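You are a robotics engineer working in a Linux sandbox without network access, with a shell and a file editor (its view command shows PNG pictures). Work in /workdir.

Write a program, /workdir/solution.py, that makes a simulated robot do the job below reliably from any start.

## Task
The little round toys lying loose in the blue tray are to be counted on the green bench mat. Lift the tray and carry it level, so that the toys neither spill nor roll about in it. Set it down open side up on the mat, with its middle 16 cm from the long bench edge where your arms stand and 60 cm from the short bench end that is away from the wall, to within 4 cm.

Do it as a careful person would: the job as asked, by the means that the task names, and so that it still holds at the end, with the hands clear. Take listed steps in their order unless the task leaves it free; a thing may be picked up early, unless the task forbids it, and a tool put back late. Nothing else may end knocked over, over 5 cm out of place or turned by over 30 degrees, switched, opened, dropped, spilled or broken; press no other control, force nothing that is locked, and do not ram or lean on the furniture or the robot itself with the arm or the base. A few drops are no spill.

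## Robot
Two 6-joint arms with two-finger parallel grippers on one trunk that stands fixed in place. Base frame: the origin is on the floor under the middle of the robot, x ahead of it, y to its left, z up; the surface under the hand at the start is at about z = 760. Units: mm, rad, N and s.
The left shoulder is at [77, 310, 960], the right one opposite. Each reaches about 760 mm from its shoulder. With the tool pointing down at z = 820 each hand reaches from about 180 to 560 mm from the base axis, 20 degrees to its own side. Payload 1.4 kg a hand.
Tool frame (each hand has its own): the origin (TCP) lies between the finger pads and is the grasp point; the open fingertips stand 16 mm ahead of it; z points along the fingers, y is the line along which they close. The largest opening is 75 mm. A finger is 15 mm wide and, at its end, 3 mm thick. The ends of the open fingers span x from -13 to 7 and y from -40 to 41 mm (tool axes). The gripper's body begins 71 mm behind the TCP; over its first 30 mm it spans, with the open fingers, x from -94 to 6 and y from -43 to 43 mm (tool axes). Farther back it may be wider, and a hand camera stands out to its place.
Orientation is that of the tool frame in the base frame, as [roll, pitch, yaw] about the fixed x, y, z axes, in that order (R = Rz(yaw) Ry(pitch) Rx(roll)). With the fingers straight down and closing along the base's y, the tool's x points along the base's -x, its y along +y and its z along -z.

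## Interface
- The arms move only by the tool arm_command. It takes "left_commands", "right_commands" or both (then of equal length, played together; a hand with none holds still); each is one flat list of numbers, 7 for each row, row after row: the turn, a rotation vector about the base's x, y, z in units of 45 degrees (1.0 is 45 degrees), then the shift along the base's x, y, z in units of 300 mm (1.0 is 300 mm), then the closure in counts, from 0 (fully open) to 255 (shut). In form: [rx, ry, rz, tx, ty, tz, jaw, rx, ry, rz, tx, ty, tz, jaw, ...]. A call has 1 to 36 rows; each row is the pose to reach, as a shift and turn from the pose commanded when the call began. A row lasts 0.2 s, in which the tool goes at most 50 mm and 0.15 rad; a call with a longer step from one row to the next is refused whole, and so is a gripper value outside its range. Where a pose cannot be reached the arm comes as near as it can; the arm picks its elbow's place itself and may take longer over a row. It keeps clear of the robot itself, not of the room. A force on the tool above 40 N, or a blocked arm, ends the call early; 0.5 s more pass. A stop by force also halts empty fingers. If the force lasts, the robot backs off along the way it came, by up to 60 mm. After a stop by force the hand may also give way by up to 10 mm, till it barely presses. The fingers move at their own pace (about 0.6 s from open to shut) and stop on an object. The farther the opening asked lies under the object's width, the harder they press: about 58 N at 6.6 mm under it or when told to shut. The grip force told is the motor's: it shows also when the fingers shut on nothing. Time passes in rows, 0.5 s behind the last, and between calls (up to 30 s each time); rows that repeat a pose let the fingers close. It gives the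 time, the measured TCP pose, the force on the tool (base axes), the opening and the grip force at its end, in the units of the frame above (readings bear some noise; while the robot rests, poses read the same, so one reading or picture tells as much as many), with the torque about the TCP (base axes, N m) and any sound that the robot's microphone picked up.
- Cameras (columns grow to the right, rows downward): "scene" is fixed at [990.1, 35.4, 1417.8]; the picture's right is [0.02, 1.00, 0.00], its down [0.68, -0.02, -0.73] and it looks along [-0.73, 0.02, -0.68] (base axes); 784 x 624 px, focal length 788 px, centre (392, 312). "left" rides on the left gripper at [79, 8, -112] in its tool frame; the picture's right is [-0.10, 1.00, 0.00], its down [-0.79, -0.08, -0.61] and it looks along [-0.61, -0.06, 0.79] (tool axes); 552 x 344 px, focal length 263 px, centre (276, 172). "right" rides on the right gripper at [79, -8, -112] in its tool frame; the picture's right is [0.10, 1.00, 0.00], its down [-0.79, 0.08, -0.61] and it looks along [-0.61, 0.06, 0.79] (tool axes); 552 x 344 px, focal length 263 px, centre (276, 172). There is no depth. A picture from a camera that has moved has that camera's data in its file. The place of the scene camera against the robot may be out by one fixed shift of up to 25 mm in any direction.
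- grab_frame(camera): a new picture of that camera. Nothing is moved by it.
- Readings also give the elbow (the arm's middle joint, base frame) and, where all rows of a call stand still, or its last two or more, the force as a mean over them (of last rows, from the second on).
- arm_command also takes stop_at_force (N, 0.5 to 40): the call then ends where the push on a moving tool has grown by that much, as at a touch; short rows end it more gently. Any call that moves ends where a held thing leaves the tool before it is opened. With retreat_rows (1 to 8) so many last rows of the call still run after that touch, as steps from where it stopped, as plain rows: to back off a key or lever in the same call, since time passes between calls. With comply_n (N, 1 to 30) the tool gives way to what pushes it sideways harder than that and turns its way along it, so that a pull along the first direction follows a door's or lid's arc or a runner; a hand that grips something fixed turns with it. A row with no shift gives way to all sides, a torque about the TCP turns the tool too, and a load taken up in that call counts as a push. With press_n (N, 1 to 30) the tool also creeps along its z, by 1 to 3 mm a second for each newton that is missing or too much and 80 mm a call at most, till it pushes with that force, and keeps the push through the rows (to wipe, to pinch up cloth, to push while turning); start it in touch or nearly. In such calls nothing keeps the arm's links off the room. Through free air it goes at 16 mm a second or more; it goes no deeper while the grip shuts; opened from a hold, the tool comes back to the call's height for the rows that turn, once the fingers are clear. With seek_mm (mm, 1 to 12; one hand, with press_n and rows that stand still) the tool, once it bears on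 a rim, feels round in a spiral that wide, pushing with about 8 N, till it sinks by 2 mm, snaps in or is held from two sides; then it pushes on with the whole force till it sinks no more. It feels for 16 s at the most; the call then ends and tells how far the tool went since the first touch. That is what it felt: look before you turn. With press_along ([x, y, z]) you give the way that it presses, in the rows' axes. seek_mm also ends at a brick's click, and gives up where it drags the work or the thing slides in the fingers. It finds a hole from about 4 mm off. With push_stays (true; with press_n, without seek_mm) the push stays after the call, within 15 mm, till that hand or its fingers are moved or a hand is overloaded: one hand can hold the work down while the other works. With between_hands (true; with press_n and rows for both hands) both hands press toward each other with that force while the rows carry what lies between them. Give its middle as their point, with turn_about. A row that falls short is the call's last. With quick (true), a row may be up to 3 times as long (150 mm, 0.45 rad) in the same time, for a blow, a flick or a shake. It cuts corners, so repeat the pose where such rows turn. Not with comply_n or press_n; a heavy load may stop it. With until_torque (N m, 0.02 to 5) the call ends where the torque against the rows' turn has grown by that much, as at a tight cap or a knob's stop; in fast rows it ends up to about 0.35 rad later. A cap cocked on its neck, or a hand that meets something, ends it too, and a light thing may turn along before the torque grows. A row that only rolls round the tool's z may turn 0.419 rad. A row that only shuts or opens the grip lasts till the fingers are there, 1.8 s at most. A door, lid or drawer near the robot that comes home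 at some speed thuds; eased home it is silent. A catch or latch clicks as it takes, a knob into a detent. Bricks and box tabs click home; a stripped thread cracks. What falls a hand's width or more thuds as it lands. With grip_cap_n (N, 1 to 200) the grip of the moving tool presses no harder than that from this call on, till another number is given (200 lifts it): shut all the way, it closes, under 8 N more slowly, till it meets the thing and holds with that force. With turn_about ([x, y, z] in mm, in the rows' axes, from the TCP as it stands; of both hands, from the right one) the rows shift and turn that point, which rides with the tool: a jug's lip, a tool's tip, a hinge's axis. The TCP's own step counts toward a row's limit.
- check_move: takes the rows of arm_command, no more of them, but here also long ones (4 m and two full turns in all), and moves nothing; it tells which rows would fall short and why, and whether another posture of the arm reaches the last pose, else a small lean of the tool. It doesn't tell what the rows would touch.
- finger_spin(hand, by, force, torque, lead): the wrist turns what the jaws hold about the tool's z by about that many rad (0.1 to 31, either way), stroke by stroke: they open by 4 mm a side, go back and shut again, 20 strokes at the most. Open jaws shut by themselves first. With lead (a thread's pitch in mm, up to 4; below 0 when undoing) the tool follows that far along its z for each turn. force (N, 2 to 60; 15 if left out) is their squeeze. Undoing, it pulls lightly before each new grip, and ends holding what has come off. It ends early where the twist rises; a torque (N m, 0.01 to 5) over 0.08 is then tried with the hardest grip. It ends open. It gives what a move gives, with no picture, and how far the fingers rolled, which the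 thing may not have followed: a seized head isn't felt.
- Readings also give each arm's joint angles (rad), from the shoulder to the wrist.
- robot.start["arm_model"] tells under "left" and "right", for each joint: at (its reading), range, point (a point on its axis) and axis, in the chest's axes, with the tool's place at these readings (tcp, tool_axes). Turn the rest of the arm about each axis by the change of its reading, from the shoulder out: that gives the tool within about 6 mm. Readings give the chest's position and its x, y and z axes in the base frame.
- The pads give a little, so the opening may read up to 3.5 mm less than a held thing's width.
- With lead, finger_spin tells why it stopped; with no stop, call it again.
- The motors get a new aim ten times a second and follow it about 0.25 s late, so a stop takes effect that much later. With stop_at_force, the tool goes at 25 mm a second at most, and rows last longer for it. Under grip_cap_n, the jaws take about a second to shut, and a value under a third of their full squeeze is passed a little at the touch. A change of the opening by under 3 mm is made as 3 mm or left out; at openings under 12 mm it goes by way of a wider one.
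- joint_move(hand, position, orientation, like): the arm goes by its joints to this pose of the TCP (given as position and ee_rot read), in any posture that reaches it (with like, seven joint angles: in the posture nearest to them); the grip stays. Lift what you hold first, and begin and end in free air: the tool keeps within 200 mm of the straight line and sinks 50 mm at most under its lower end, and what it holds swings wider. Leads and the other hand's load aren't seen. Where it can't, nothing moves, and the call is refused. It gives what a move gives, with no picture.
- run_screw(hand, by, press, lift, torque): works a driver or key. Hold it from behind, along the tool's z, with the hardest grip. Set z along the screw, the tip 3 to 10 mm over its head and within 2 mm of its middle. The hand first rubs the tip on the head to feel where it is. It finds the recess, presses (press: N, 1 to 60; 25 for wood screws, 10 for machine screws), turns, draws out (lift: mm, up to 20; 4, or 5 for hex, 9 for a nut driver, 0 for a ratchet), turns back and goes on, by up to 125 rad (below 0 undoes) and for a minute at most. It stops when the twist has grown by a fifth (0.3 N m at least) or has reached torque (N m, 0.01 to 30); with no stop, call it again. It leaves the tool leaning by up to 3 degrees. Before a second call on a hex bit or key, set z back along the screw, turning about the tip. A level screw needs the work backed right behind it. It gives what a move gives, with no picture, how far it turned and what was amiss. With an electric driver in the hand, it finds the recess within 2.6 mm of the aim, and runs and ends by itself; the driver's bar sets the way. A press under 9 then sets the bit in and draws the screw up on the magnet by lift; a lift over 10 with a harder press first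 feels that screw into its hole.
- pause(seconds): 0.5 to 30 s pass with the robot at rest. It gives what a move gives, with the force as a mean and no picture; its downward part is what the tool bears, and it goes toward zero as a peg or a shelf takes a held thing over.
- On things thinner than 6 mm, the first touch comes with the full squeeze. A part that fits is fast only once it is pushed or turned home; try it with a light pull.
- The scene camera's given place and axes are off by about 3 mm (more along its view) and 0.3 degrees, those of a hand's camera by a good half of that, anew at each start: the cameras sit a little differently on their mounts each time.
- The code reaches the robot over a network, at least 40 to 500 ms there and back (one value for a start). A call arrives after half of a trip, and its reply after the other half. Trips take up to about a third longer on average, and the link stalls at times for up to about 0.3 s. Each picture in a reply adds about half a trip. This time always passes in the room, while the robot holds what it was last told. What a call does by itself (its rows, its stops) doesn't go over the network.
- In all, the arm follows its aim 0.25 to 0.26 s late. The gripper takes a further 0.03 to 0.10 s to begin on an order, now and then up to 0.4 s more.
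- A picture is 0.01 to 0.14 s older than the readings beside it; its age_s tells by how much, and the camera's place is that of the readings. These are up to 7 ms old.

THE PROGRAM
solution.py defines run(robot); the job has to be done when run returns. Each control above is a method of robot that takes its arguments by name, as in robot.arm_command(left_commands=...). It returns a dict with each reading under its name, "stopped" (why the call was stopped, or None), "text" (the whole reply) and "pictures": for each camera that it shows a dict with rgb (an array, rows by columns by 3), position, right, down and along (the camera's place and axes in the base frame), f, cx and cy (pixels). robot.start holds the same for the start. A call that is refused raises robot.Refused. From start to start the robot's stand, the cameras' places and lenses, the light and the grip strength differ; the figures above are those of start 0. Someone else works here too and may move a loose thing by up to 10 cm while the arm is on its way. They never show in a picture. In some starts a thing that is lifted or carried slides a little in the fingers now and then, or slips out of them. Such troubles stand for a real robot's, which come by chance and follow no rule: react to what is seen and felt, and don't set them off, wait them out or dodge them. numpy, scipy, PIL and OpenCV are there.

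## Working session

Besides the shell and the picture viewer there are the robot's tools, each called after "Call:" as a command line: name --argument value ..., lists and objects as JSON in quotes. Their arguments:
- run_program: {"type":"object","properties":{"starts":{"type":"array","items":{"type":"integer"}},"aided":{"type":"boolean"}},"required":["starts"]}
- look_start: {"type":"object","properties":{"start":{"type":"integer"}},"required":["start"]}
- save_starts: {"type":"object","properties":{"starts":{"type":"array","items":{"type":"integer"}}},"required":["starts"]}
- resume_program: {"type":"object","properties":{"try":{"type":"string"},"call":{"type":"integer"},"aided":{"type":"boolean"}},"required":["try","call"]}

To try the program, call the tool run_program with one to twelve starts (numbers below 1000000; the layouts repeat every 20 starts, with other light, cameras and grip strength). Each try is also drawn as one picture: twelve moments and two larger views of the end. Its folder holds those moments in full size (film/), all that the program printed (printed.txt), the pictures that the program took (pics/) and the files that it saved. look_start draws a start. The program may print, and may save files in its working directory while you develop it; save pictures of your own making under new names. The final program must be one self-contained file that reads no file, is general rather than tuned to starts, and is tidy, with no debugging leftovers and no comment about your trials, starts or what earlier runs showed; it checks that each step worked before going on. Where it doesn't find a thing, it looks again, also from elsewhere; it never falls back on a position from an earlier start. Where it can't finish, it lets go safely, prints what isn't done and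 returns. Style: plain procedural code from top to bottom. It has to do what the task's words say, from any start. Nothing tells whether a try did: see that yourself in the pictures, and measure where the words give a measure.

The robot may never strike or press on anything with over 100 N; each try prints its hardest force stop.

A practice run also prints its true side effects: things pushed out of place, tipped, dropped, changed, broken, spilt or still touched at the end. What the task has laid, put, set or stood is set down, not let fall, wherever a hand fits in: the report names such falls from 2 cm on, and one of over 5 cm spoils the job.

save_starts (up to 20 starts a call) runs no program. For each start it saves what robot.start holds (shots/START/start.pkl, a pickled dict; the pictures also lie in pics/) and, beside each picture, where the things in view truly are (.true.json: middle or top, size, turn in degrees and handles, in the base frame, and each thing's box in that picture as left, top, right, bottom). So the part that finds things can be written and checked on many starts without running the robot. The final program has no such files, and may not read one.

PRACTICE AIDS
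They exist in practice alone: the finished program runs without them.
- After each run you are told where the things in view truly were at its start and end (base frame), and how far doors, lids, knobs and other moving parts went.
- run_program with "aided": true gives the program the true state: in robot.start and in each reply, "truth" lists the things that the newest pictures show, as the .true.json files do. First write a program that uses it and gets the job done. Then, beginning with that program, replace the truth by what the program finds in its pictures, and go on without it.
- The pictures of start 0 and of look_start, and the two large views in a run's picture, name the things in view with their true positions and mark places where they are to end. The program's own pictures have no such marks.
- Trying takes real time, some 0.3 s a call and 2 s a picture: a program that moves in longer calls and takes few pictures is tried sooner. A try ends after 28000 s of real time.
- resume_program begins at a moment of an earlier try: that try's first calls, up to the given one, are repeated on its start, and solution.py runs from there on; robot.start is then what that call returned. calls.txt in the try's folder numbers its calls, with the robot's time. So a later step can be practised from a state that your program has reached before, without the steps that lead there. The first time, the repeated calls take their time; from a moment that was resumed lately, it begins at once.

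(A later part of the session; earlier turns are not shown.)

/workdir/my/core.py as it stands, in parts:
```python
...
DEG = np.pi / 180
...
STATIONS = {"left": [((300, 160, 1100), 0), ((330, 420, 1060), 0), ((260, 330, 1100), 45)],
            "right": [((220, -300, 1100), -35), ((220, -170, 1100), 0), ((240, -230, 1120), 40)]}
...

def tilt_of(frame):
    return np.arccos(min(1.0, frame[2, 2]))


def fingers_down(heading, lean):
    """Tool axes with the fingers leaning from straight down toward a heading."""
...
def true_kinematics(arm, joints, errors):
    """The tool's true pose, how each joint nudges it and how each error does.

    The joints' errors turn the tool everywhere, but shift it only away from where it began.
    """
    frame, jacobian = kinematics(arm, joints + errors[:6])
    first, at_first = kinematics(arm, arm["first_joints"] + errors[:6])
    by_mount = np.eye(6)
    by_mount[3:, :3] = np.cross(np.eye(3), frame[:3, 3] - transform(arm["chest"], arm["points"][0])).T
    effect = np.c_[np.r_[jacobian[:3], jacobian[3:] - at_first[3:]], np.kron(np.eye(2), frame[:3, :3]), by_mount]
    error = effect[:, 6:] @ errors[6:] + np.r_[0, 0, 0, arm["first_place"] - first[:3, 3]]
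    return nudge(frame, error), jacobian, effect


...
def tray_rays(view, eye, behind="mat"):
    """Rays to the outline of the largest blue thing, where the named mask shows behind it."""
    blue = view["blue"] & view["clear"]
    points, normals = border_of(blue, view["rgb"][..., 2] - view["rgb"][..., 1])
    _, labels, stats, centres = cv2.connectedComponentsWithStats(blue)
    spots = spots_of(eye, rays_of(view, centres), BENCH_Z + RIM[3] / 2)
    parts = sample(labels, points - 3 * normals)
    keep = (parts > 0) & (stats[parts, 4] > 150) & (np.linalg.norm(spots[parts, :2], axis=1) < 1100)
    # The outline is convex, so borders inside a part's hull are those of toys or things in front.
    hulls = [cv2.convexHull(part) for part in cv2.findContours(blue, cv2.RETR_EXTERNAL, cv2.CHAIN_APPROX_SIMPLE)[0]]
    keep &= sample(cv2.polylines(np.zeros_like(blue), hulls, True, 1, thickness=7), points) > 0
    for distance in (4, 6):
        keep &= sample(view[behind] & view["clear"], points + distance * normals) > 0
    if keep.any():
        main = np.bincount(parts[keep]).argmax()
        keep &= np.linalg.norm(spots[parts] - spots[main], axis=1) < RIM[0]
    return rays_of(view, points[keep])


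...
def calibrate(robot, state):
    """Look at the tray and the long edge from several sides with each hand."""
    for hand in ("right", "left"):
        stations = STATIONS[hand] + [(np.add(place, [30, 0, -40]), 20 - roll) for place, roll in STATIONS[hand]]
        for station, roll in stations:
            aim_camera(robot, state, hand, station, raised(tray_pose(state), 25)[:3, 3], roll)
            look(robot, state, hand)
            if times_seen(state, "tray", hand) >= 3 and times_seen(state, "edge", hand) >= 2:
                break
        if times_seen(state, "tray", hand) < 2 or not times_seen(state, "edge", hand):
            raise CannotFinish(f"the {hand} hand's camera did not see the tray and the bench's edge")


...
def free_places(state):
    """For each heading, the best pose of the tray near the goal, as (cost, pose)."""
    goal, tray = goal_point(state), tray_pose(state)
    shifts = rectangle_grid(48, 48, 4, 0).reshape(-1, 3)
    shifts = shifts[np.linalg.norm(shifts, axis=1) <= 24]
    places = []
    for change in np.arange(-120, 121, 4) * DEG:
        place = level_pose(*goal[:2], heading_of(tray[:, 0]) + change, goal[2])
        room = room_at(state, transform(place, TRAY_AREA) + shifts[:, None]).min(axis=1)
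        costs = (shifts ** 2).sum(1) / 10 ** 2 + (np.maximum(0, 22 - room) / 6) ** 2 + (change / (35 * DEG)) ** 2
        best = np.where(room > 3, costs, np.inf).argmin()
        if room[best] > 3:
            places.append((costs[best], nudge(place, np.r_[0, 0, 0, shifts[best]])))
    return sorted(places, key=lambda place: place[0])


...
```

```bash
cd /workdir && cat -n my/core.py | sed -n 900,990p; awk 'length>110{print FILENAME": "FNR": "length}' my/core.py; python3 - <<'E'
import ast,re
src=open('my/core.py').read()
t=ast.parse(src)
names=[n.name for n in t.body if isinstance(n,(ast.FunctionDef,ast.ClassDef))]
for n in t.body:
    if isinstance(n,ast.Assign):
        for tg in n.targets:
            names+= [x.id for x in ast.walk(tg) if isinstance(x,ast.Name)]
for n in names:
    c=len(re.findall(r'\b'+n+r'\b',src))
    if c<2: print('unused',n)
for f in ast.walk(t):
    if isinstance(f,ast.FunctionDef):
        st={x.id for x in ast.walk(f) if isinstance(x,ast.Name) and isinstance(x.ctx,ast.Store)}|{a.arg for a in f.args.args}
        ld={x.id for x in ast.walk(f) if isinstance(x,ast.Name) and isinstance(x.ctx,ast.Load)}
        u=st-ld-{'_'}
        if u: print(f.name,u)
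E
```

```text
   900	            held = check_slip(robot, state, held)
   901	    for depth in (3, 7):
   902	        if still_held(state):
   903	            glide(robot, state, raised(spot, -depth) @ inverse(held), speed=15, learn=False)
   904	            if (true_tool(state, "left") @ held)[2, 3] < spot[2, 3] + 3:
   905	                break
   906	    state["fit"] = with_spot(state["fit"], spot)
   907	
   908	
   909	def carry(robot, state, held, place):
   910	    """Lift the tray, carry it level and set it down, early if the grip gets poor."""
   911	    start = spot_under(state, held)
   912	    way = offset(start, place)
   913	    legs = 1 + int(max(np.linalg.norm(way[3:]) / 50, abs(way[2]) / (10 * DEG)))
   914	    route = [(start, 4), (start, 18)] + [(nudge(start, way * k / legs), LIFT) for k in range(legs + 1)]
   915	    end = None
   916	    try:
   917	        for spot, height in route:
   918	            if not glide(robot, state, raised(spot, height) @ inverse(held)) or not still_held(state):
   919	                print("The arm was stopped." if still_held(state) else "The tray slipped out of the fingers.")
   920	                break
   921	            held = check_slip(robot, state, held)
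   922	            bite = RIM[3] - inverse(held)[2, 3]
   923	            if bite < 0 or (bite < 8 and room_at(state, transform(spot, TRAY_AREA)).min() > 3):
   924	                print("The tray slid in the fingers and is set down for a new grip.")
   925	                break
   926	        else:
   927	            end = place
   928	    finally:
   929	        set_down(robot, state, held, spot_under(state, held) if end is None else end)
   930	
   931	
   932	def let_go(robot, state):
   933	    """Open the left hand a little and draw it straight up, clear of the tray."""
   934	    arm = state["left"]
   935	    if arm["opening"] < NARROW:
   936	        set_fingers(robot, state, NARROW)
   937	    arm["trim"] = np.zeros(6)
   938	    tool = true_tool(state, "left")
   939	    if tool[2, 3] < BENCH_Z + 120:
   940	        glide(robot, state, raised(tool, BENCH_Z + 130 - tool[2, 3]), speed=60, learn=False)
   941	    if true_tool(state, "left")[2, 3] > BENCH_Z + RIM[3] + FINGERTIP:
   942	        set_fingers(robot, state, OPEN)
   943	
   944	
   945	def look_at_tray(robot, state):
   946	    """Draw the left hand back to where it sees the tray; gives the toys in it."""
   947	    for attempt in range(3):
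   948	        tray = tray_pose(state)
   949	        station = tray[:3, 3] + [0, 0, 310] - 240 * direction(heading_of(tray[:3, 3] - [0, 380, 0]))
   950	        aim_camera(robot, state, "left", station, raised(tray, 25)[:3, 3], 20 * attempt)
   951	        view = look(robot, state, "left")
   952	        if view["shows_tray"]:
   953	            return sight_toys(state, view, tray_pose(state))
   954	        find_tray(robot, state)
   955	    raise CannotFinish("the left hand's camera did not see the tray")
   956	
   957	
   958	def place_tray(robot, state):
   959	    find_tray(robot, state)
   960	    calibrate(robot, state)
   961	    find_end(robot, state)
   962	    for attempt in range(ATTEMPTS + 1):
   963	        toys = look_at_tray(robot, state)
   964	        miss = np.linalg.norm((tray_pose(state)[:3, 3] - goal_point(state))[:2])
   965	        if miss < GOOD_ENOUGH:
   966	            print(f"Done: the tray stands {miss:.0f} mm from its place and the hands are clear.")
   967	            return
   968	        if attempt == ATTEMPTS:
   969	            raise CannotFinish(f"the tray is still {miss:.0f} mm from its place")
   970	        map_room(robot, state)
   971	        grip, place = plan_carry(state, toys)
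   972	        held = take_hold(robot, state, grip)
   973	        if held is None:
   974	            state["failures"].append(tray_pose(state) @ grip)
   975	        else:
   976	            carry(robot, state, held, place)
   977	        let_go(robot, state)
   978	
   979	
   980	def run(robot):
   981	    state = {hand: new_arm(robot.start, hand) for hand in ("left", "right")}
   982	    state.update(reply=robot.start, views=[], sights=[], cost=0.0, failures=[],
   983	                 fit=np.r_[np.zeros(BENCH.stop - 1), BENCH_Z])
   984	    try:
   985	        place_tray(robot, state)
   986	    except (CannotFinish, robot.Refused) as reason:
   987	        let_go(robot, state)
   988	        print(f"Not done: the tray has not been set down at its place, because {reason}.")
my/core.py: 221: 113
my/core.py: 417: 116
my/core.py: 674: 112
my/core.py: 746: 113
unused tilt_of
unused run
```

```bash
cd /workdir && cp my/core.py my/core_before_final_tidy.py && python3 - <<'E'
p='my/core.py'
s=open(p).read()
def rep(a,b):
    global s
    assert s.count(a)==1,a
    s=s.replace(a,b)
rep('''def tilt_of(frame):
    return np.arccos(min(1.0, frame[2, 2]))


''','')
rep('''    effect = np.c_[np.r_[jacobian[:3], jacobian[3:] - at_first[3:]], np.kron(np.eye(2), frame[:3, :3]), by_mount]
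''','''    by_joints = np.r_[jacobian[:3], jacobian[3:] - at_first[3:]]
    effect = np.c_[by_joints, np.kron(np.eye(2), frame[:3, :3]), by_mount]
''')
rep('''    hulls = [cv2.convexHull(part) for part in cv2.findContours(blue, cv2.RETR_EXTERNAL, cv2.CHAIN_APPROX_SIMPLE)[0]]
''','''    contours = cv2.findContours(blue, cv2.RETR_EXTERNAL, cv2.CHAIN_APPROX_SIMPLE)[0]
    hulls = [cv2.convexHull(contour) for contour in contours]
''')
rep('''        stations = STATIONS[hand] + [(np.add(place, [30, 0, -40]), 20 - roll) for place, roll in STATIONS[hand]]
        for station, roll in stations:
''','''        spare = [(np.add(place, [30, 0, -40]), 20 - roll) for place, roll in STATIONS[hand]]
        for station, roll in STATIONS[hand] + spare:
''')
rep('''        costs = (shifts ** 2).sum(1) / 10 ** 2 + (np.maximum(0, 22 - room) / 6) ** 2 + (change / (35 * DEG)) ** 2
''','''        costs = (shifts ** 2).sum(1) / 10 ** 2 + (np.maximum(0, 22 - room) / 6) ** 2
        costs += (change / (35 * DEG)) ** 2
''')
open(p,'w').write(s)
E
grep -n tilt_of my/dbg.py; cp my/core.py solution.py; python3 -c "import solution; print('ok')"; grep -n "truth\|open(\|pickle\|imwrite\|dbg" solution.py; awk 'length>110{print FNR": "length}' solution.py
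```

```text
27:    def fp(T): return None if T is None else np.r_[T[:3,3],np.degrees([heading_of(T[:,0]),tilt_of(T)])]
ok
```

```bash
cd /workdir && cat >> my/dbg.py <<'E'


def tilt_of(frame):
    return np.arccos(min(1.0, frame[2, 2]))
E
cmp my/core.py solution.py && echo same
```

```text
same
```

Call:
run_program --starts '[100,101,102,103,104,105,106,107,108,109,110,111]' --aided false

```text
start 100: the program ran to its end; ended at 139 s after 77 calls; force stops 0; side effects: none; picture: runs/016_start100/film.png
truly, at the start (base frame, mm): parts tray middle [636.0, 99.0, 785.0], turned -45.0 degrees; bench top [594.0, -311.0, 760.0], turned -135.0 degrees; light pen plug middle [344.0, -343.0, 767.0], turned -45.0 degrees; light pen middle [305.0, -439.0, 767.0], turned -135.0 degrees; television plug middle [675.0, -214.0, 857.0], turned -123.0 degrees; television mains cord middle [400.0, -501.0, 791.0]; phono plug middle [489.0, -460.0, 765.0], turned 74.0 degrees; power meter middle [695.0, -183.0, 809.0], turned -123.0 degrees; toy blob middle [651.0, 57.0, 777.0], turned -135.0 degrees
truly, at the end (base frame, mm): parts tray middle [360.0, -163.0, 785.0], turned -49.0 degrees; bench top [594.0, -311.0, 760.0], turned -135.0 degrees; toy blob middle [349.0, -120.0, 777.0], turned -139.0 degrees; light pen cord middle [171.0, -535.0, 763.0]; toy blob middle [371.0, -206.0, 777.0], turned -139.0 degrees; light pen middle [305.0, -439.0, 767.0], turned -135.0 degrees; television remote seven key middle [327.0, -585.0, 779.0], slid to -0.0 (shut 0.0, open 1.0); television remote aspect key middle [310.0, -614.0, 779.0], slid to -0.0 (shut 0.0, open 1.0); television remote four key middle [335.0, -573.0, 779.0], slid to -0.0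 (shut 0.0, open 1.0); television remote one key middle [342.0, -561.0, 779.0], slid to -0.0 (shut 0.0, open 1.0); television remote left key middle [302.0, -628.0, 779.0], slid to -0.0 (shut 0.0, open 1.0); television remote quieter key middle [293.0, -642.0, 779.0], slid to -0.0 (shut 0.0, open 1.0); television volume up key middle [201.0, -792.0, 980.0], slid to -0.0 (shut 0.0, open 2.0); television volume down key middle [201.0, -790.0, 957.0], slid to -0.0 (shut 0.0, open 2.0); television down key middle [201.0, -794.0, 1004.0], slid to -0.0 (shut 0.0, open 2.0); television remote menu key middle [285.0, -660.0, 779.0], slid to -0.0 (shut 0.0, open 1.0)
truly, parts that move: meter reset key slides from 0 (shut) to 1 (open) mm: -0 at the start, -0 to -0 on the way, -0 at the end; meter mode key slides from 0 (shut) to 1 (open) mm: -0 at the start, -0 to -0 on the way, -0 at the end; television remote source key slides from 0 (shut) to 1 (open) mm: -0 at the start, -0 to -0 on the way, -0 at the end; television remote seven key slides from 0 (shut) to 1 (open) mm: -0 at the start, -0 to -0 on the way, -0 at the end; television remote aspect key slides from 0 (shut) to 1 (open) mm: -0 at the start, -0 to -0 on the way, -0 at the end; television remote four key slides from 0 (shut) to 1 (open) mm: -0 at the start, -0 to -0 on the way, -0 at the end; television remote left key slides from 0 (shut) to 1 (open) mm: -0 at the start, -0 to -0 on the way, -0 at the end; television remote quieter key slides from 0 (shut) to 1 (open) mm: -0 at the start, -0 to -0 on the way, -0 at the end
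Done: the tray stands 7 mm from its place and the hands are clear.

start 101: the program ran to its end; ended at 117 s after 76 calls; force stops 0; side effects: none; picture: runs/016_start101/film.png
truly, at the start (base frame, mm): parts tray middle [566.0, 170.0, 785.0], turned -45.0 degrees; bench top [523.0, -240.0, 760.0], turned -135.0 degrees; light pen plug middle [274.0, -272.0, 767.0], turned -45.0 degrees; light pen middle [234.0, -368.0, 767.0], turned -135.0 degrees; television plug middle [605.0, -143.0, 857.0], turned -123.0 degrees; television mains cord middle [329.0, -430.0, 791.0]; phono plug middle [418.0, -389.0, 765.0], turned 74.0 degrees; power meter middle [624.0, -112.0, 809.0], turned -123.0 degrees; meter reset key middle [644.0, -118.0, 840.0], slid to -0.0 (shut 0.0, open 1.0); console reset button middle [508.0, -402.0, 831.0], slid to -0.0 (shut 0.0, open 3.0); meter mode key middle [657.0, -98.0, 840.0], slid to -0.0 (shut 0.0, open 1.0)
truly, at the end (base frame, mm): parts tray middle [301.0, -93.0, 785.0], turned -81.0 degrees; bench top [523.0, -240.0, 760.0], turned -135.0 degrees; light pen cord middle [100.0, -464.0, 763.0]; toy blob middle [314.0, -50.0, 777.0], turned -171.0 degrees; toy blob middle [287.0, -135.0, 777.0], turned -171.0 degrees; television down key middle [130.0, -723.0, 1004.0], slid to -0.0 (shut 0.0, open 2.0); television remote aspect key middle [239.0, -543.0, 779.0], slid to -0.0 (shut 0.0, open 1.0); television remote left key middle [231.0, -557.0, 779.0], slid to -0.0 (shut 0.0, open 1.0); television remote quieter key middle [223.0, -571.0, 779.0], slid to -0.0 (shut 0.0, open 1.0); television remote seven key middle [257.0, -514.0, 779.0], slid to -0.0 (shut 0.0, open 1.0); television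 remote menu key middle [214.0, -589.0, 779.0], slid to -0.0 (shut 0.0, open 1.0); light pen middle [234.0, -368.0, 767.0], turned -135.0 degrees; television remote up key middle [252.0, -551.0, 779.0], slid to -0.0 (shut 0.0, open 1.0); television remote zero key middle [262.0, -534.0, 779.0], slid to -0.0 (shut 0.0, open 1.0); television remote down key middle [236.0, -579.0, 779.0], slid to -0.0 (shut 0.0, open 1.0); television remote eight key middle [270.0, -522.0, 779.0], slid to -0.0 (shut 0.0, open 1.0)
truly, parts that move: meter reset key slides from 0 (shut) to 1 (open) mm: -0 at the start, -0 to -0 on the way, -0 at the end; console reset button slides from 0 (shut) to 3 (open) mm: -0 at the start, -0 to -0 on the way, -0 at the end; meter mode key slides from 0 (shut) to 1 (open) mm: -0 at the start, -0 to -0 on the way, -0 at the end; console power switch slides from 0 (shut) to 12 (open) mm: 12 at the start, 12 to 12 on the way, 12 at the end; power board switch turns from -12 (shut) to 12 (open) degrees: 12 at the start, 12 to 12 on the way, 12 at the end; television up key slides from 0 (shut) to 2 (open) mm: -0 at the start, -0 to -0 on the way, -0 at the end; television remote aspect key slides from 0 (shut) to 1 (open) mm: -0 at the start, -0 to -0 on the way, -0 at the end; television remote left key slides from 0 (shut) to 1 (open) mm: -0 at the start, -0 to -0 on the way, -0 at the end
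Done: the tray stands 15 mm from its place and the hands are clear.

start 102: the program ran to its end; ended at 130 s after 75 calls; force stops 0; side effects: none; picture: runs/016_start102/film.png
truly, at the start (base frame, mm): parts tray middle [601.0, 134.0, 785.0], turned -45.0 degrees; light pen plug middle [309.0, -308.0, 767.0], turned -45.0 degrees; light pen middle [269.0, -404.0, 767.0], turned -135.0 degrees; television plug middle [640.0, -179.0, 857.0], turned -123.0 degrees; power meter middle [660.0, -148.0, 809.0], turned -123.0 degrees; television mains cord middle [364.0, -466.0, 791.0]; phono plug middle [453.0, -425.0, 765.0], turned 74.0 degrees; console reset button middle [544.0, -437.0, 831.0], slid to -0.0 (shut 0.0, open 3.0); toy blob middle [615.0, 92.0, 777.0], turned -135.0 degrees; power adapter middle [708.0, -67.0, 811.0], turned -123.0 degrees
truly, at the end (base frame, mm): parts tray middle [332.0, -125.0, 785.0], turned -49.0 degrees; bench top [559.0, -276.0, 760.0], turned -135.0 degrees; toy blob middle [320.0, -82.0, 777.0], turned -139.0 degrees; light pen cord middle [136.0, -499.0, 763.0]; toy blob middle [343.0, -168.0, 777.0], turned -138.0 degrees; light pen middle [269.0, -404.0, 767.0], turned -135.0 degrees; television remote aspect key middle [274.0, -579.0, 779.0], slid to -0.0 (shut 0.0, open 1.0); television remote seven key middle [292.0, -550.0, 779.0], slid to -0.0 (shut 0.0, open 1.0); television remote left key middle [266.0, -593.0, 779.0], slid to -0.0 (shut 0.0, open 1.0); television remote four key middle [299.0, -538.0, 779.0], slid to -0.0 (shut 0.0, open 1.0); television volume up key middle [166.0, -757.0, 980.0], slid to -0.0 (shut 0.0, open 2.0); television remote quieter key middle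 [258.0, -606.0, 779.0], slid to -0.0 (shut 0.0, open 1.0); television down key middle [166.0, -759.0, 1004.0], slid to -0.0 (shut 0.0, open 2.0); television remote menu key middle [249.0, -624.0, 779.0], slid to -0.0 (shut 0.0, open 1.0); television remote zero key middle [298.0, -569.0, 779.0], slid to -0.0 (shut 0.0, open 1.0); television remote up key middle [287.0, -587.0, 779.0], slid to -0.0 (shut 0.0, open 1.0)
truly, parts that move: console reset button slides from 0 (shut) to 3 (open) mm: -0 at the start, -0 to -0 on the way, -0 at the end; meter reset key slides from 0 (shut) to 1 (open) mm: -0 at the start, -0 to -0 on the way, -0 at the end; meter mode key slides from 0 (shut) to 1 (open) mm: -0 at the start, -0 to -0 on the way, -0 at the end; television down key slides from 0 (shut) to 2 (open) mm: -0 at the start, -0 to -0 on the way, -0 at the end; television remote aspect key slides from 0 (shut) to 1 (open) mm: -0 at the start, -0 to -0 on the way, -0 at the end; television remote seven key slides from 0 (shut) to 1 (open) mm: -0 at the start, -0 to -0 on the way, -0 at the end; television remote left key slides from 0 (shut) to 1 (open) mm: -0 at the start, -0 to -0 on the way, -0 at the end; television up key slides from 0 (shut) to 2 (open) mm: -0 at the start, -0 to -0 on the way, -0 at the end
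Done: the tray stands 1 mm from its place and the hands are clear.

start 103: the program ran to its end; ended at 137 s after 75 calls; force stops 0; side effects: none; picture: runs/016_start103/film.png
truly, at the start (base frame, mm): parts tray middle [636.0, 99.0, 785.0], turned -45.0 degrees; bench top [594.0, -311.0, 760.0], turned -135.0 degrees; light pen plug middle [344.0, -343.0, 767.0], turned -45.0 degrees; light pen middle [305.0, -439.0, 767.0], turned -135.0 degrees; toy blob middle [622.0, 142.0, 777.0], turned -135.0 degrees; toy blob middle [651.0, 57.0, 777.0], turned -135.0 degrees; television plug middle [675.0, -214.0, 857.0], turned -123.0 degrees; television mains cord middle [400.0, -501.0, 791.0]; phono plug middle [489.0, -460.0, 765.0], turned 74.0 degrees; power meter middle [695.0, -183.0, 809.0], turned -123.0 degrees; meter reset key middle [715.0, -188.0, 840.0], slid to -0.0 (shut 0.0, open 1.0)
truly, at the end (base frame, mm): parts tray middle [367.0, -159.0, 785.0], turned -49.0 degrees; bench top [594.0, -311.0, 760.0], turned -135.0 degrees; toy blob middle [356.0, -116.0, 777.0], turned -139.0 degrees; light pen cord middle [171.0, -535.0, 763.0]; toy blob middle [378.0, -202.0, 777.0], turned -139.0 degrees; light pen middle [305.0, -439.0, 767.0], turned -135.0 degrees; television remote seven key middle [327.0, -585.0, 779.0], slid to -0.0 (shut 0.0, open 1.0); television remote four key middle [335.0, -573.0, 779.0], slid to -0.0 (shut 0.0, open 1.0); television remote aspect key middle [310.0, -614.0, 779.0], slid to -0.0 (shut 0.0, open 1.0); television remote one key middle [342.0, -561.0, 779.0], slid to -0.0 (shut 0.0, open 1.0); television remote left key middle [302.0, -628.0, 779.0], slid to -0.0 (shut 0.0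, open 1.0); television remote quieter key middle [293.0, -642.0, 779.0], slid to -0.0 (shut 0.0, open 1.0); television remote menu key middle [285.0, -660.0, 779.0], slid to -0.0 (shut 0.0, open 1.0); television volume down key middle [201.0, -790.0, 957.0], slid to -0.0 (shut 0.0, open 2.0); television volume up key middle [201.0, -792.0, 980.0], slid to -0.0 (shut 0.0, open 2.0); television remote zero key middle [333.0, -605.0, 779.0], slid to -0.0 (shut 0.0, open 1.0)
truly, parts that move: meter reset key slides from 0 (shut) to 1 (open) mm: -0 at the start, -0 to -0 on the way, -0 at the end; meter mode key slides from 0 (shut) to 1 (open) mm: -0 at the start, -0 to -0 on the way, -0 at the end; console reset button slides from 0 (shut) to 3 (open) mm: -0 at the start, -0 to -0 on the way, -0 at the end; television remote seven key slides from 0 (shut) to 1 (open) mm: -0 at the start, -0 to -0 on the way, -0 at the end; television remote four key slides from 0 (shut) to 1 (open) mm: -0 at the start, -0 to -0 on the way, -0 at the end; television remote aspect key slides from 0 (shut) to 1 (open) mm: -0 at the start, -0 to -0 on the way, -0 at the end; television remote left key slides from 0 (shut) to 1 (open) mm: -0 at the start, -0 to -0 on the way, -0 at the end; television remote quieter key slides from 0 (shut) to 1 (open) mm: -0 at the start, -0 to -0 on the way, -0 at the end
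Done: the tray stands 1 mm from its place and the hands are clear.

start 104: the program ran to its end; ended at 118 s after 75 calls; force stops 0; side effects: none; picture: runs/016_start104/film.png
truly, at the start (base frame, mm): parts tray middle [566.0, 170.0, 785.0], turned -45.0 degrees; bench top [523.0, -240.0, 760.0], turned -135.0 degrees; light pen plug middle [274.0, -272.0, 767.0], turned -45.0 degrees; television plug middle [605.0, -143.0, 857.0], turned -123.0 degrees; light pen middle [234.0, -368.0, 767.0], turned -135.0 degrees; power meter middle [624.0, -113.0, 809.0], turned -123.0 degrees; phono plug middle [418.0, -389.0, 765.0], turned 74.0 degrees; meter reset key middle [644.0, -118.0, 840.0], slid to -0.0 (shut 0.0, open 1.0); television mains cord middle [329.0, -431.0, 791.0]; console reset button middle [508.0, -402.0, 831.0], slid to -0.0 (shut 0.0, open 3.0); console power switch middle [540.0, -403.0, 832.0], slid to 12.0 (shut 0.0, open 12.0); power adapter middle [673.0, -31.0, 811.0], turned -123.0 degrees; toy blob middle [580.0, 127.0, 777.0], turned -135.0 degrees; power board middle [685.0, -19.0, 777.0], turned -123.0 degrees; game cartridge middle [580.0, -441.0, 828.0], turned 179.0 degrees; black lead middle [406.0, -500.0, 762.0]
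truly, at the end (base frame, mm): parts tray middle [300.0, -83.0, 785.0], turned -85.0 degrees; bench top [523.0, -240.0, 760.0], turned -135.0 degrees; light pen cord middle [100.0, -464.0, 763.0]; toy blob middle [316.0, -40.0, 777.0], turned -175.0 degrees; television down key middle [130.0, -723.0, 1004.0], slid to -0.0 (shut 0.0, open 2.0); toy blob middle [283.0, -123.0, 777.0], turned -175.0 degrees; television remote aspect key middle [239.0, -543.0, 779.0], slid to -0.0 (shut 0.0, open 1.0); television remote left key middle [231.0, -557.0, 779.0], slid to -0.0 (shut 0.0, open 1.0); television remote quieter key middle [223.0, -571.0, 779.0], slid to -0.0 (shut 0.0, open 1.0); television remote menu key middle [214.0, -589.0, 779.0], slid to -0.0 (shut 0.0, open 1.0); television remote up key middle [252.0, -551.0, 779.0], slid to -0.0 (shut 0.0, open 1.0); television remote zero key middle [262.0, -534.0, 779.0], slid to -0.0 (shut 0.0, open 1.0); television remote down key middle [235.0, -579.0, 779.0], slid to -0.0 (shut 0.0, open 1.0); light pen middle [234.0, -368.0, 767.0], turned -135.0 degrees; television remote middle [258.0, -541.0, 769.0], turned -31.0 degrees; television remote av key middle [265.0, -559.0, 779.0], slid to -0.0 (shut 0.0, open 1.0)
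truly, parts that move: meter reset key slides from 0 (shut) to 1 (open) mm: -0 at the start, -0 to -0 on the way, -0 at the end; console reset button slides from 0 (shut) to 3 (open) mm: -0 at the start, -0 to -0 on the way, -0 at the end; console power switch slides from 0 (shut) to 12 (open) mm: 12 at the start, 12 to 12 on the way, 12 at the end; meter mode key slides from 0 (shut) to 1 (open) mm: -0 at the start, -0 to -0 on the way, -0 at the end; power board switch turns from -12 (shut) to 12 (open) degrees: 12 at the start, 12 to 12 on the way, 12 at the end; television up key slides from 0 (shut) to 2 (open) mm: -0 at the start, -0 to -0 on the way, -0 at the end; television remote aspect key slides from 0 (shut) to 1 (open) mm: -0 at the start, -0 to -0 on the way, -0 at the end; television remote left key slides from 0 (shut) to 1 (open) mm: -0 at the start, -0 to -0 on the way, -0 at the end
Done: the tray stands 15 mm from its place and the hands are clear.

start 105: the program ran to its end; ended at 134 s after 78 calls; force stops 0; side effects: none; picture: runs/016_start105/film.png
truly, at the start (base frame, mm): parts tray middle [601.0, 134.0, 785.0], turned -45.0 degrees; bench top [559.0, -276.0, 760.0], turned -135.0 degrees; light pen plug middle [309.0, -308.0, 767.0], turned -45.0 degrees; toy blob middle [587.0, 177.0, 777.0], turned -135.0 degrees; toy blob middle [615.0, 92.0, 777.0], turned -135.0 degrees; light pen middle [269.0, -404.0, 767.0], turned -135.0 degrees; television plug middle [640.0, -179.0, 857.0], turned -123.0 degrees; television mains cord middle [364.0, -466.0, 791.0]; phono plug middle [453.0, -425.0, 765.0], turned 74.0 degrees; power meter middle [660.0, -148.0, 809.0], turned -123.0 degrees; console reset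 button middle [544.0, -437.0, 831.0], slid to -0.0 (shut 0.0, open 3.0); meter reset key middle [680.0, -153.0, 840.0], slid to -0.0 (shut 0.0, open 1.0); television remote power key middle [316.0, -514.0, 779.0], slid to -0.0 (shut 0.0, open 1.0); meter mode key middle [693.0, -133.0, 840.0], slid to -0.0 (shut 0.0, open 1.0); television remote one key middle [306.0, -526.0, 779.0], slid to -0.0 (shut 0.0, open 1.0); television remote source key middle [338.0, -527.0, 779.0], slid to -0.0 (shut 0.0, open 1.0)
truly, at the end (base frame, mm): parts tray middle [324.0, -122.0, 785.0], turned -49.0 degrees; bench top [559.0, -276.0, 760.0], turned -135.0 degrees; toy blob middle [313.0, -79.0, 777.0], turned -139.0 degrees; light pen cord middle [136.0, -499.0, 763.0]; toy blob middle [336.0, -166.0, 777.0], turned -139.0 degrees; light pen middle [269.0, -404.0, 767.0], turned -135.0 degrees; television volume up key middle [166.0, -757.0, 980.0], slid to -0.0 (shut 0.0, open 2.0); television down key middle [166.0, -759.0, 1004.0], slid to -0.0 (shut 0.0, open 2.0); television remote aspect key middle [274.0, -579.0, 779.0], slid to -0.0 (shut 0.0, open 1.0); television remote left key middle [266.0, -593.0, 779.0], slid to -0.0 (shut 0.0, open 1.0); television remote seven key middle [292.0, -550.0, 779.0], slid to -0.0 (shut 0.0, open 1.0); television remote quieter key middle [258.0, -606.0, 779.0], slid to -0.0 (shut 0.0, open 1.0); television remote menu key middle [249.0, -624.0, 779.0], slid to -0.0 (shut 0.0, open 1.0); television remote up key middle [287.0, -587.0, 779.0], slid to -0.0 (shut 0.0, open 1.0); television remote zero key middle [298.0, -569.0, 779.0], slid to -0.0 (shut 0.0, open 1.0); television remote eight key middle [305.0, -557.0, 779.0],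 slid to -0.0 (shut 0.0, open 1.0)
truly, parts that move: console reset button slides from 0 (shut) to 3 (open) mm: -0 at the start, -0 to -0 on the way, -0 at the end; meter reset key slides from 0 (shut) to 1 (open) mm: -0 at the start, -0 to -0 on the way, -0 at the end; television remote power key slides from 0 (shut) to 1 (open) mm: -0 at the start, -0 to -0 on the way, -0 at the end; meter mode key slides from 0 (shut) to 1 (open) mm: -0 at the start, -0 to -0 on the way, -0 at the end; television remote one key slides from 0 (shut) to 1 (open) mm: -0 at the start, -0 to -0 on the way, -0 at the end; television remote source key slides from 0 (shut) to 1 (open) mm: -0 at the start, -0 to -0 on the way, -0 at the end; television remote two key slides from 0 (shut) to 1 (open) mm: -0 at the start, -0 to -0 on the way, -0 at the end; television remote three key slides from 0 (shut) to 1 (open) mm: -0 at the start, -0 to -0 on the way, -0 at the end
Done: the tray stands 4 mm from its place and the hands are clear.

start 106: the program ran to its end; ended at 127 s after 76 calls; force stops 0; side effects: none; picture: runs/016_start106/film.png
truly, at the start (base frame, mm): parts tray middle [636.0, 99.0, 785.0], turned -45.0 degrees; bench top [594.0, -311.0, 760.0], turned -135.0 degrees; light pen plug middle [344.0, -343.0, 767.0], turned -45.0 degrees; toy blob middle [622.0, 141.0, 777.0], turned -135.0 degrees; light pen middle [305.0, -439.0, 767.0], turned -135.0 degrees; toy blob middle [651.0, 57.0, 777.0], turned -135.0 degrees; television mains cord middle [400.0, -501.0, 791.0]; television plug middle [675.0, -214.0, 857.0], turned -123.0 degrees; phono plug middle [489.0, -460.0, 765.0], turned 74.0 degrees; power meter middle [695.0,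 -183.0, 809.0], turned -123.0 degrees
truly, at the end (base frame, mm): parts tray middle [364.0, -159.0, 785.0], turned -49.0 degrees; bench top [594.0, -311.0, 760.0], turned -135.0 degrees; toy blob middle [353.0, -116.0, 777.0], turned -139.0 degrees; light pen cord middle [171.0, -535.0, 763.0]; toy blob middle [375.0, -201.0, 777.0], turned -139.0 degrees; light pen middle [305.0, -439.0, 767.0], turned -135.0 degrees; television remote seven key middle [327.0, -585.0, 779.0], slid to -0.0 (shut 0.0, open 1.0); television remote four key middle [334.0, -573.0, 779.0], slid to -0.0 (shut 0.0, open 1.0); television remote aspect key middle [310.0, -614.0, 779.0], slid to -0.0 (shut 0.0, open 1.0); television remote one key middle [342.0, -561.0, 779.0], slid to -0.0 (shut 0.0, open 1.0); television remote left key middle [302.0, -628.0, 779.0], slid to -0.0 (shut 0.0, open 1.0); television remote quieter key middle [293.0, -642.0, 779.0], slid to -0.0 (shut 0.0, open 1.0); television volume down key middle [201.0, -790.0, 957.0], slid to -0.0 (shut 0.0, open 2.0); television volume up key middle [201.0, -792.0, 980.0], slid to -0.0 (shut 0.0, open 2.0); television remote menu key middle [285.0, -660.0, 779.0], slid to -0.0 (shut 0.0, open 1.0); television down key middle [201.0, -794.0, 1004.0], slid to -0.0 (shut 0.0, open 2.0)
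truly, parts that move: meter reset key slides from 0 (shut) to 1 (open) mm: -0 at the start, -0 to -0 on the way, -0 at the end; meter mode key slides from 0 (shut) to 1 (open) mm: -0 at the start, -0 to -0 on the way, -0 at the end; console reset button slides from 0 (shut) to 3 (open) mm: -0 at the start, -0 to -0 on the way, -0 at the end; console power switch slides from 0 (shut) to 12 (open) mm: 12 at the start, 12 to 12 on the way, 12 at the end; television remote seven key slides from 0 (shut) to 1 (open) mm: -0 at the start, -0 to -0 on the way, -0 at the end; television remote four key slides from 0 (shut) to 1 (open) mm: -0 at the start, -0 to -0 on the way, -0 at the end; television remote aspect key slides from 0 (shut) to 1 (open) mm: -0 at the start, -0 to -0 on the way, -0 at the end; television remote left key slides from 0 (shut) to 1 (open) mm: -0 at the start, -0 to -0 on the way, -0 at the end
Done: the tray stands 3 mm from its place and the hands are clear.

start 107: the program ran to its end; ended at 188 s after 107 calls; force stops 0; side effects: none; picture: runs/016_start107/film.png
truly, at the start (base frame, mm): parts tray middle [566.0, 170.0, 785.0], turned -45.0 degrees; light pen plug middle [274.0, -272.0, 767.0], turned -45.0 degrees; light pen middle [234.0, -368.0, 767.0], turned -135.0 degrees; power meter middle [624.0, -113.0, 809.0], turned -123.0 degrees; toy blob middle [580.0, 127.0, 777.0], turned -135.0 degrees; television mains cord middle [329.0, -431.0, 791.0]; phono plug middle [418.0, -389.0, 765.0], turned 74.0 degrees; power adapter middle [673.0, -31.0, 811.0], turned -123.0 degrees; toy blob middle [552.0, 212.0, 777.0], turned -135.0 degrees; console reset button middle [508.0, -402.0, 831.0], slid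 to -0.0 (shut 0.0, open 3.0)
truly, at the end (base frame, mm): parts tray middle [305.0, -82.0, 785.0], turned -87.0 degrees; bench top [523.0, -240.0, 760.0], turned -135.0 degrees; light pen cord middle [100.0, -464.0, 763.0]; toy blob middle [323.0, -43.0, 777.0], turned -177.0 degrees; toy blob middle [289.0, -124.0, 777.0], turned -176.0 degrees; television down key middle [130.0, -723.0, 1004.0], slid to -0.0 (shut 0.0, open 2.0); television remote aspect key middle [239.0, -543.0, 779.0], slid to -0.0 (shut 0.0, open 1.0); television remote left key middle [231.0, -557.0, 779.0], slid to -0.0 (shut 0.0, open 1.0); television remote seven key middle [257.0, -514.0, 779.0], slid to -0.0 (shut 0.0, open 1.0); television remote quieter key middle [223.0, -571.0, 779.0], slid to -0.0 (shut 0.0, open 1.0); light pen middle [234.0, -368.0, 767.0], turned -135.0 degrees; television remote menu key middle [214.0, -589.0, 779.0], slid to -0.0 (shut 0.0, open 1.0); television remote up key middle [252.0, -551.0, 779.0], slid to -0.0 (shut 0.0, open 1.0); television remote zero key middle [262.0, -534.0, 779.0], slid to -0.0 (shut 0.0, open 1.0); television remote eight key middle [269.0, -522.0, 779.0], slid to -0.0 (shut 0.0, open 1.0); television remote down key middle [235.0, -579.0, 779.0], slid to -0.0 (shut 0.0, open 1.0)
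truly, parts that move: console reset button slides from 0 (shut) to 3 (open) mm: -0 at the start, -0 to -0 on the way, -0 at the end; console power switch slides from 0 (shut) to 12 (open) mm: 12 at the start, 12 to 12 on the way, 12 at the end; meter reset key slides from 0 (shut) to 1 (open) mm: -0 at the start, -0 to -0 on the way, -0 at the end; meter mode key slides from 0 (shut) to 1 (open) mm: -0 at the start, -0 to -0 on the way, -0 at the end; power board switch turns from -12 (shut) to 12 (open) degrees: 12 at the start, 12 to 12 on the way, 12 at the end; television up key slides from 0 (shut) to 2 (open) mm: -0 at the start, -0 to -0 on the way, -0 at the end; television remote aspect key slides from 0 (shut) to 1 (open) mm: -0 at the start, -0 to -0 on the way, -0 at the end; television remote left key slides from 0 (shut) to 1 (open) mm: -0 at the start, -0 to -0 on the way, -0 at the end
The tray slid in the fingers and is set down for a new grip.
Done: the tray stands 16 mm from its place and the hands are clear.

start 108: the program ran to its end; ended at 146 s after 76 calls; force stops 0; side effects: none; picture: runs/016_start108/film.png
truly, at the start (base frame, mm): parts tray middle [601.0, 134.0, 785.0], turned -45.0 degrees; light pen plug middle [309.0, -308.0, 767.0], turned -45.0 degrees; television plug middle [640.0, -178.0, 857.0], turned -123.0 degrees; light pen middle [270.0, -404.0, 767.0], turned -135.0 degrees; power meter middle [660.0, -148.0, 809.0], turned -123.0 degrees; meter reset key middle [680.0, -153.0, 840.0], slid to -0.0 (shut 0.0, open 1.0); television mains cord middle [364.0, -466.0, 791.0]; phono plug middle [453.0, -425.0, 765.0], turned 74.0 degrees; meter mode key middle [693.0, -133.0, 840.0],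 slid to -0.0 (shut 0.0, open 1.0); console reset button middle [544.0, -437.0, 831.0], slid to -0.0 (shut 0.0, open 3.0); toy blob middle [615.0, 92.0, 777.0], turned -135.0 degrees; power adapter middle [708.0, -66.0, 811.0], turned -123.0 degrees; console power switch middle [576.0, -438.0, 832.0], slid to 12.0 (shut 0.0, open 12.0)
truly, at the end (base frame, mm): parts tray middle [325.0, -126.0, 785.0], turned -49.0 degrees; bench top [559.0, -276.0, 760.0], turned -135.0 degrees; toy blob middle [313.0, -83.0, 777.0], turned -139.0 degrees; light pen cord middle [136.0, -499.0, 763.0]; toy blob middle [336.0, -169.0, 777.0], turned -139.0 degrees; light pen middle [270.0, -404.0, 767.0], turned -135.0 degrees; television remote aspect key middle [275.0, -579.0, 779.0], slid to -0.0 (shut 0.0, open 1.0); television remote seven key middle [292.0, -550.0, 779.0], slid to -0.0 (shut 0.0, open 1.0); television remote left key middle [266.0, -593.0, 779.0], slid to -0.0 (shut 0.0, open 1.0); television volume up key middle [166.0, -757.0, 980.0], slid to -0.0 (shut 0.0, open 2.0); television remote quieter key middle [258.0, -606.0, 779.0], slid to -0.0 (shut 0.0, open 1.0); television down key middle [166.0, -759.0, 1004.0], slid to -0.0 (shut 0.0, open 2.0); television remote menu key middle [249.0, -624.0, 779.0], slid to -0.0 (shut 0.0, open 1.0); television remote up key middle [287.0, -587.0, 779.0], slid to -0.0 (shut 0.0, open 1.0); television remote zero key middle [298.0, -569.0, 779.0], slid to -0.0 (shut 0.0, open 1.0); television remote eight key middle [305.0, -557.0, 779.0], slid to -0.0 (shut 0.0, open 1.0)
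truly, parts that move: meter reset key slides from 0 (shut) to 1 (open) mm: -0 at the start, -0 to -0 on the way, -0 at the end; meter mode key slides from 0 (shut) to 1 (open) mm: -0 at the start, -0 to -0 on the way, -0 at the end; console reset button slides from 0 (shut) to 3 (open) mm: -0 at the start, -0 to -0 on the way, -0 at the end; console power switch slides from 0 (shut) to 12 (open) mm: 12 at the start, 12 to 12 on the way, 12 at the end; television remote aspect key slides from 0 (shut) to 1 (open) mm: -0 at the start, -0 to -0 on the way, -0 at the end; television remote seven key slides from 0 (shut) to 1 (open) mm: -0 at the start, -0 to -0 on the way, -0 at the end; television remote left key slides from 0 (shut) to 1 (open) mm: -0 at the start, -0 to -0 on the way, -0 at the end; television volume up key slides from 0 (shut) to 2 (open) mm: -0 at the start, -0 to -0 on the way, -0 at the end
Done: the tray stands 4 mm from its place and the hands are clear.

start 109: the program ran to its end; ended at 129 s after 75 calls; force stops 0; side effects: none; picture: runs/016_start109/film.png
truly, at the start (base frame, mm): parts tray middle [566.0, 170.0, 785.0], turned -45.0 degrees; bench top [523.0, -240.0, 760.0], turned -135.0 degrees; light pen plug middle [274.0, -272.0, 767.0], turned -45.0 degrees; television plug middle [605.0, -143.0, 857.0], turned -123.0 degrees; power meter middle [624.0, -112.0, 809.0], turned -123.0 degrees; light pen middle [234.0, -368.0, 767.0], turned -135.0 degrees; meter reset key middle [644.0, -118.0, 840.0], slid to -0.0 (shut 0.0, open 1.0); meter mode key middle [657.0, -98.0, 840.0], slid to -0.0 (shut 0.0, open 1.0); phono plug middle [418.0, -389.0, 765.0], turned 74.0 degrees; television mains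 cord middle [329.0, -430.0, 791.0]; console reset button middle [508.0, -402.0, 831.0], slid to -0.0 (shut 0.0, open 3.0); power adapter middle [673.0, -31.0, 811.0], turned -123.0 degrees; console power switch middle [540.0, -403.0, 832.0], slid to 12.0 (shut 0.0, open 12.0); toy blob middle [580.0, 127.0, 777.0], turned -135.0 degrees; gamepad plug middle [627.0, -296.0, 791.0], turned 179.0 degrees; power board middle [685.0, -19.0, 777.0], turned -123.0 degrees
truly, at the end (base frame, mm): parts tray middle [304.0, -82.0, 785.0], turned -85.0 degrees; bench top [523.0, -240.0, 760.0], turned -135.0 degrees; light pen cord middle [100.0, -464.0, 763.0]; toy blob middle [320.0, -41.0, 777.0], turned -175.0 degrees; toy blob middle [287.0, -124.0, 777.0], turned -175.0 degrees; television remote aspect key middle [239.0, -543.0, 779.0], slid to -0.0 (shut 0.0, open 1.0); television remote left key middle [231.0, -557.0, 779.0], slid to -0.0 (shut 0.0, open 1.0); television remote quieter key middle [223.0, -571.0, 779.0], slid to -0.0 (shut 0.0, open 1.0); television remote menu key middle [214.0, -589.0, 779.0], slid to -0.0 (shut 0.0, open 1.0); television remote up key middle [252.0, -551.0, 779.0], slid to -0.0 (shut 0.0, open 1.0); television remote zero key middle [262.0, -534.0, 779.0], slid to -0.0 (shut 0.0, open 1.0); television remote down key middle [236.0, -579.0, 779.0], slid to -0.0 (shut 0.0, open 1.0); light pen middle [234.0, -368.0, 767.0], turned -135.0 degrees; television remote middle [258.0, -541.0, 769.0], turned -31.0 degrees; television remote av key middle [265.0, -559.0, 779.0], slid to -0.0 (shut 0.0, open 1.0); television remote right key middle [257.0, -573.0, 779.0], slid to -0.0 (shut 0.0, open 1.0)
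truly, parts that move: meter reset key slides from 0 (shut) to 1 (open) mm: -0 at the start, -0 to -0 on the way, -0 at the end; meter mode key slides from 0 (shut) to 1 (open) mm: -0 at the start, -0 to -0 on the way, -0 at the end; console reset button slides from 0 (shut) to 3 (open) mm: -0 at the start, -0 to -0 on the way, -0 at the end; console power switch slides from 0 (shut) to 12 (open) mm: 12 at the start, 12 to 12 on the way, 12 at the end; power board switch turns from -12 (shut) to 12 (open) degrees: 12 at the start, 12 to 12 on the way, 12 at the end; television up key slides from 0 (shut) to 2 (open) mm: -0 at the start, -0 to -0 on the way, -0 at the end; television remote aspect key slides from 0 (shut) to 1 (open) mm: -0 at the start, -0 to -0 on the way, -0 at the end; television remote left key slides from 0 (shut) to 1 (open) mm: -0 at the start, -0 to -0 on the way, -0 at the end
Done: the tray stands 17 mm from its place and the hands are clear.

start 110: the program ran to its end; ended at 122 s after 75 calls; force stops 0; side effects: none; picture: runs/016_start110/film.png
truly, at the start (base frame, mm): parts tray middle [601.0, 134.0, 785.0], turned -45.0 degrees; light pen plug middle [309.0, -308.0, 767.0], turned -45.0 degrees; light pen middle [269.0, -404.0, 767.0], turned -135.0 degrees; television mains cord middle [364.0, -466.0, 791.0]; power meter middle [660.0, -148.0, 809.0], turned -123.0 degrees; phono plug middle [453.0, -425.0, 765.0], turned 74.0 degrees
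truly, at the end (base frame, mm): parts tray middle [325.0, -126.0, 785.0], turned -49.0 degrees; bench top [559.0, -276.0, 760.0], turned -135.0 degrees; toy blob middle [314.0, -84.0, 777.0], turned -139.0 degrees; light pen cord middle [136.0, -499.0, 763.0]; toy blob middle [337.0, -170.0, 777.0], turned -139.0 degrees; light pen middle [269.0, -404.0, 767.0], turned -135.0 degrees; television volume up key middle [166.0, -757.0, 980.0], slid to -0.0 (shut 0.0, open 2.0); television down key middle [166.0, -759.0, 1004.0], slid to -0.0 (shut 0.0, open 2.0); television remote aspect key middle [274.0, -579.0, 779.0], slid to -0.0 (shut 0.0, open 1.0); television remote left key middle [266.0, -593.0, 779.0], slid to -0.0 (shut 0.0, open 1.0); television remote seven key middle [292.0, -550.0, 779.0], slid to -0.0 (shut 0.0, open 1.0); television remote quieter key middle [258.0, -606.0, 779.0], slid to -0.0 (shut 0.0, open 1.0); television remote menu key middle [249.0, -624.0, 779.0], slid to -0.0 (shut 0.0, open 1.0); television remote up key middle [287.0, -587.0, 779.0], slid to -0.0 (shut 0.0, open 1.0); television remote zero key middle [298.0, -569.0, 779.0], slid to -0.0 (shut 0.0, open 1.0); television remote eight key middle [305.0, -557.0, 779.0], slid to -0.0 (shut 0.0, open 1.0)
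truly, parts that move: console reset button slides from 0 (shut) to 3 (open) mm: -0 at the start, -0 to -0 on the way, -0 at the end; console power switch slides from 0 (shut) to 12 (open) mm: 12 at the start, 12 to 12 on the way, 12 at the end; meter reset key slides from 0 (shut) to 1 (open) mm: -0 at the start, -0 to -0 on the way, -0 at the end; meter mode key slides from 0 (shut) to 1 (open) mm: -0 at the start, -0 to -0 on the way, -0 at the end; television volume up key slides from 0 (shut) to 2 (open) mm: -0 at the start, -0 to -0 on the way, -0 at the end; television down key slides from 0 (shut) to 2 (open) mm: -0 at the start, -0 to -0 on the way, -0 at the end; television remote aspect key slides from 0 (shut) to 1 (open) mm: -0 at the start, -0 to -0 on the way, -0 at the end; television remote left key slides from 0 (shut) to 1 (open) mm: -0 at the start, -0 to -0 on the way, -0 at the end
Done: the tray stands 2 mm from its place and the hands are clear.

start 111: the program ran to its end; ended at 118 s after 75 calls; force stops 0; side effects: none; picture: runs/016_start111/film.png
truly, at the start (base frame, mm): parts tray middle [566.0, 170.0, 785.0], turned -45.0 degrees; bench top [523.0, -240.0, 760.0], turned -135.0 degrees; light pen plug middle [274.0, -272.0, 767.0], turned -45.0 degrees; toy blob middle [552.0, 212.0, 777.0], turned -135.0 degrees; toy blob middle [580.0, 127.0, 777.0], turned -135.0 degrees; television plug middle [605.0, -143.0, 857.0], turned -123.0 degrees; light pen middle [234.0, -368.0, 767.0], turned -135.0 degrees; power meter middle [624.0, -112.0, 809.0], turned -123.0 degrees; phono plug middle [418.0, -389.0, 765.0], turned 74.0 degrees; meter reset key middle [644.0, -118.0, 840.0], slid to -0.0 (shut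 0.0, open 1.0); television mains cord middle [329.0, -430.0, 791.0]; meter mode key middle [657.0, -98.0, 840.0], slid to -0.0 (shut 0.0, open 1.0); console reset button middle [508.0, -402.0, 831.0], slid to -0.0 (shut 0.0, open 3.0); console power switch middle [540.0, -403.0, 832.0], slid to 12.0 (shut 0.0, open 12.0); power adapter middle [673.0, -31.0, 811.0], turned -123.0 degrees; television remote power key middle [281.0, -478.0, 779.0], slid to -0.0 (shut 0.0, open 1.0)
truly, at the end (base frame, mm): parts tray middle [301.0, -81.0, 785.0], turned -85.0 degrees; bench top [523.0, -240.0, 760.0], turned -135.0 degrees; light pen cord middle [100.0, -464.0, 763.0]; toy blob middle [318.0, -39.0, 777.0], turned -175.0 degrees; toy blob middle [285.0, -123.0, 777.0], turned -175.0 degrees; television down key middle [130.0, -723.0, 1004.0], slid to -0.0 (shut 0.0, open 2.0); television up key middle [130.0, -725.0, 1027.0], slid to -0.0 (shut 0.0, open 2.0); television remote aspect key middle [239.0, -543.0, 779.0], slid to -0.0 (shut 0.0, open 1.0); television remote left key middle [231.0, -557.0, 779.0], slid to -0.0 (shut 0.0, open 1.0); light pen middle [234.0, -368.0, 767.0], turned -135.0 degrees; television remote seven key middle [257.0, -514.0, 779.0], slid to -0.0 (shut 0.0, open 1.0); television remote quieter key middle [223.0, -571.0, 779.0], slid to -0.0 (shut 0.0, open 1.0); television remote four key middle [264.0, -502.0, 779.0], slid to -0.0 (shut 0.0, open 1.0); television remote one key middle [271.0, -490.0, 779.0], slid to -0.0 (shut 0.0, open 1.0); television remote menu key middle [214.0, -589.0, 779.0], slid to -0.0 (shut 0.0, open 1.0); television remote up key middle [252.0, -551.0, 779.0], slid to -0.0 (shut 0.0, open 1.0)
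truly, parts that move: meter reset key slides from 0 (shut) to 1 (open) mm: -0 at the start, -0 to -0 on the way, -0 at the end; meter mode key slides from 0 (shut) to 1 (open) mm: -0 at the start, -0 to -0 on the way, -0 at the end; console reset button slides from 0 (shut) to 3 (open) mm: -0 at the start, -0 to -0 on the way, -0 at the end; console power switch slides from 0 (shut) to 12 (open) mm: 12 at the start, 12 to 12 on the way, 12 at the end; television remote power key slides from 0 (shut) to 1 (open) mm: -0 at the start, -0 to -0 on the way, -0 at the end; television remote one key slides from 0 (shut) to 1 (open) mm: -0 at the start, -0 to -0 on the way, -0 at the end; television remote source key slides from 0 (shut) to 1 (open) mm: -0 at the start, -0 to -0 on the way, -0 at the end; television remote two key slides from 0 (shut) to 1 (open) mm: -0 at the start, -0 to -0 on the way, -0 at the end
Done: the tray stands 11 mm from its place and the hands are clear.
```

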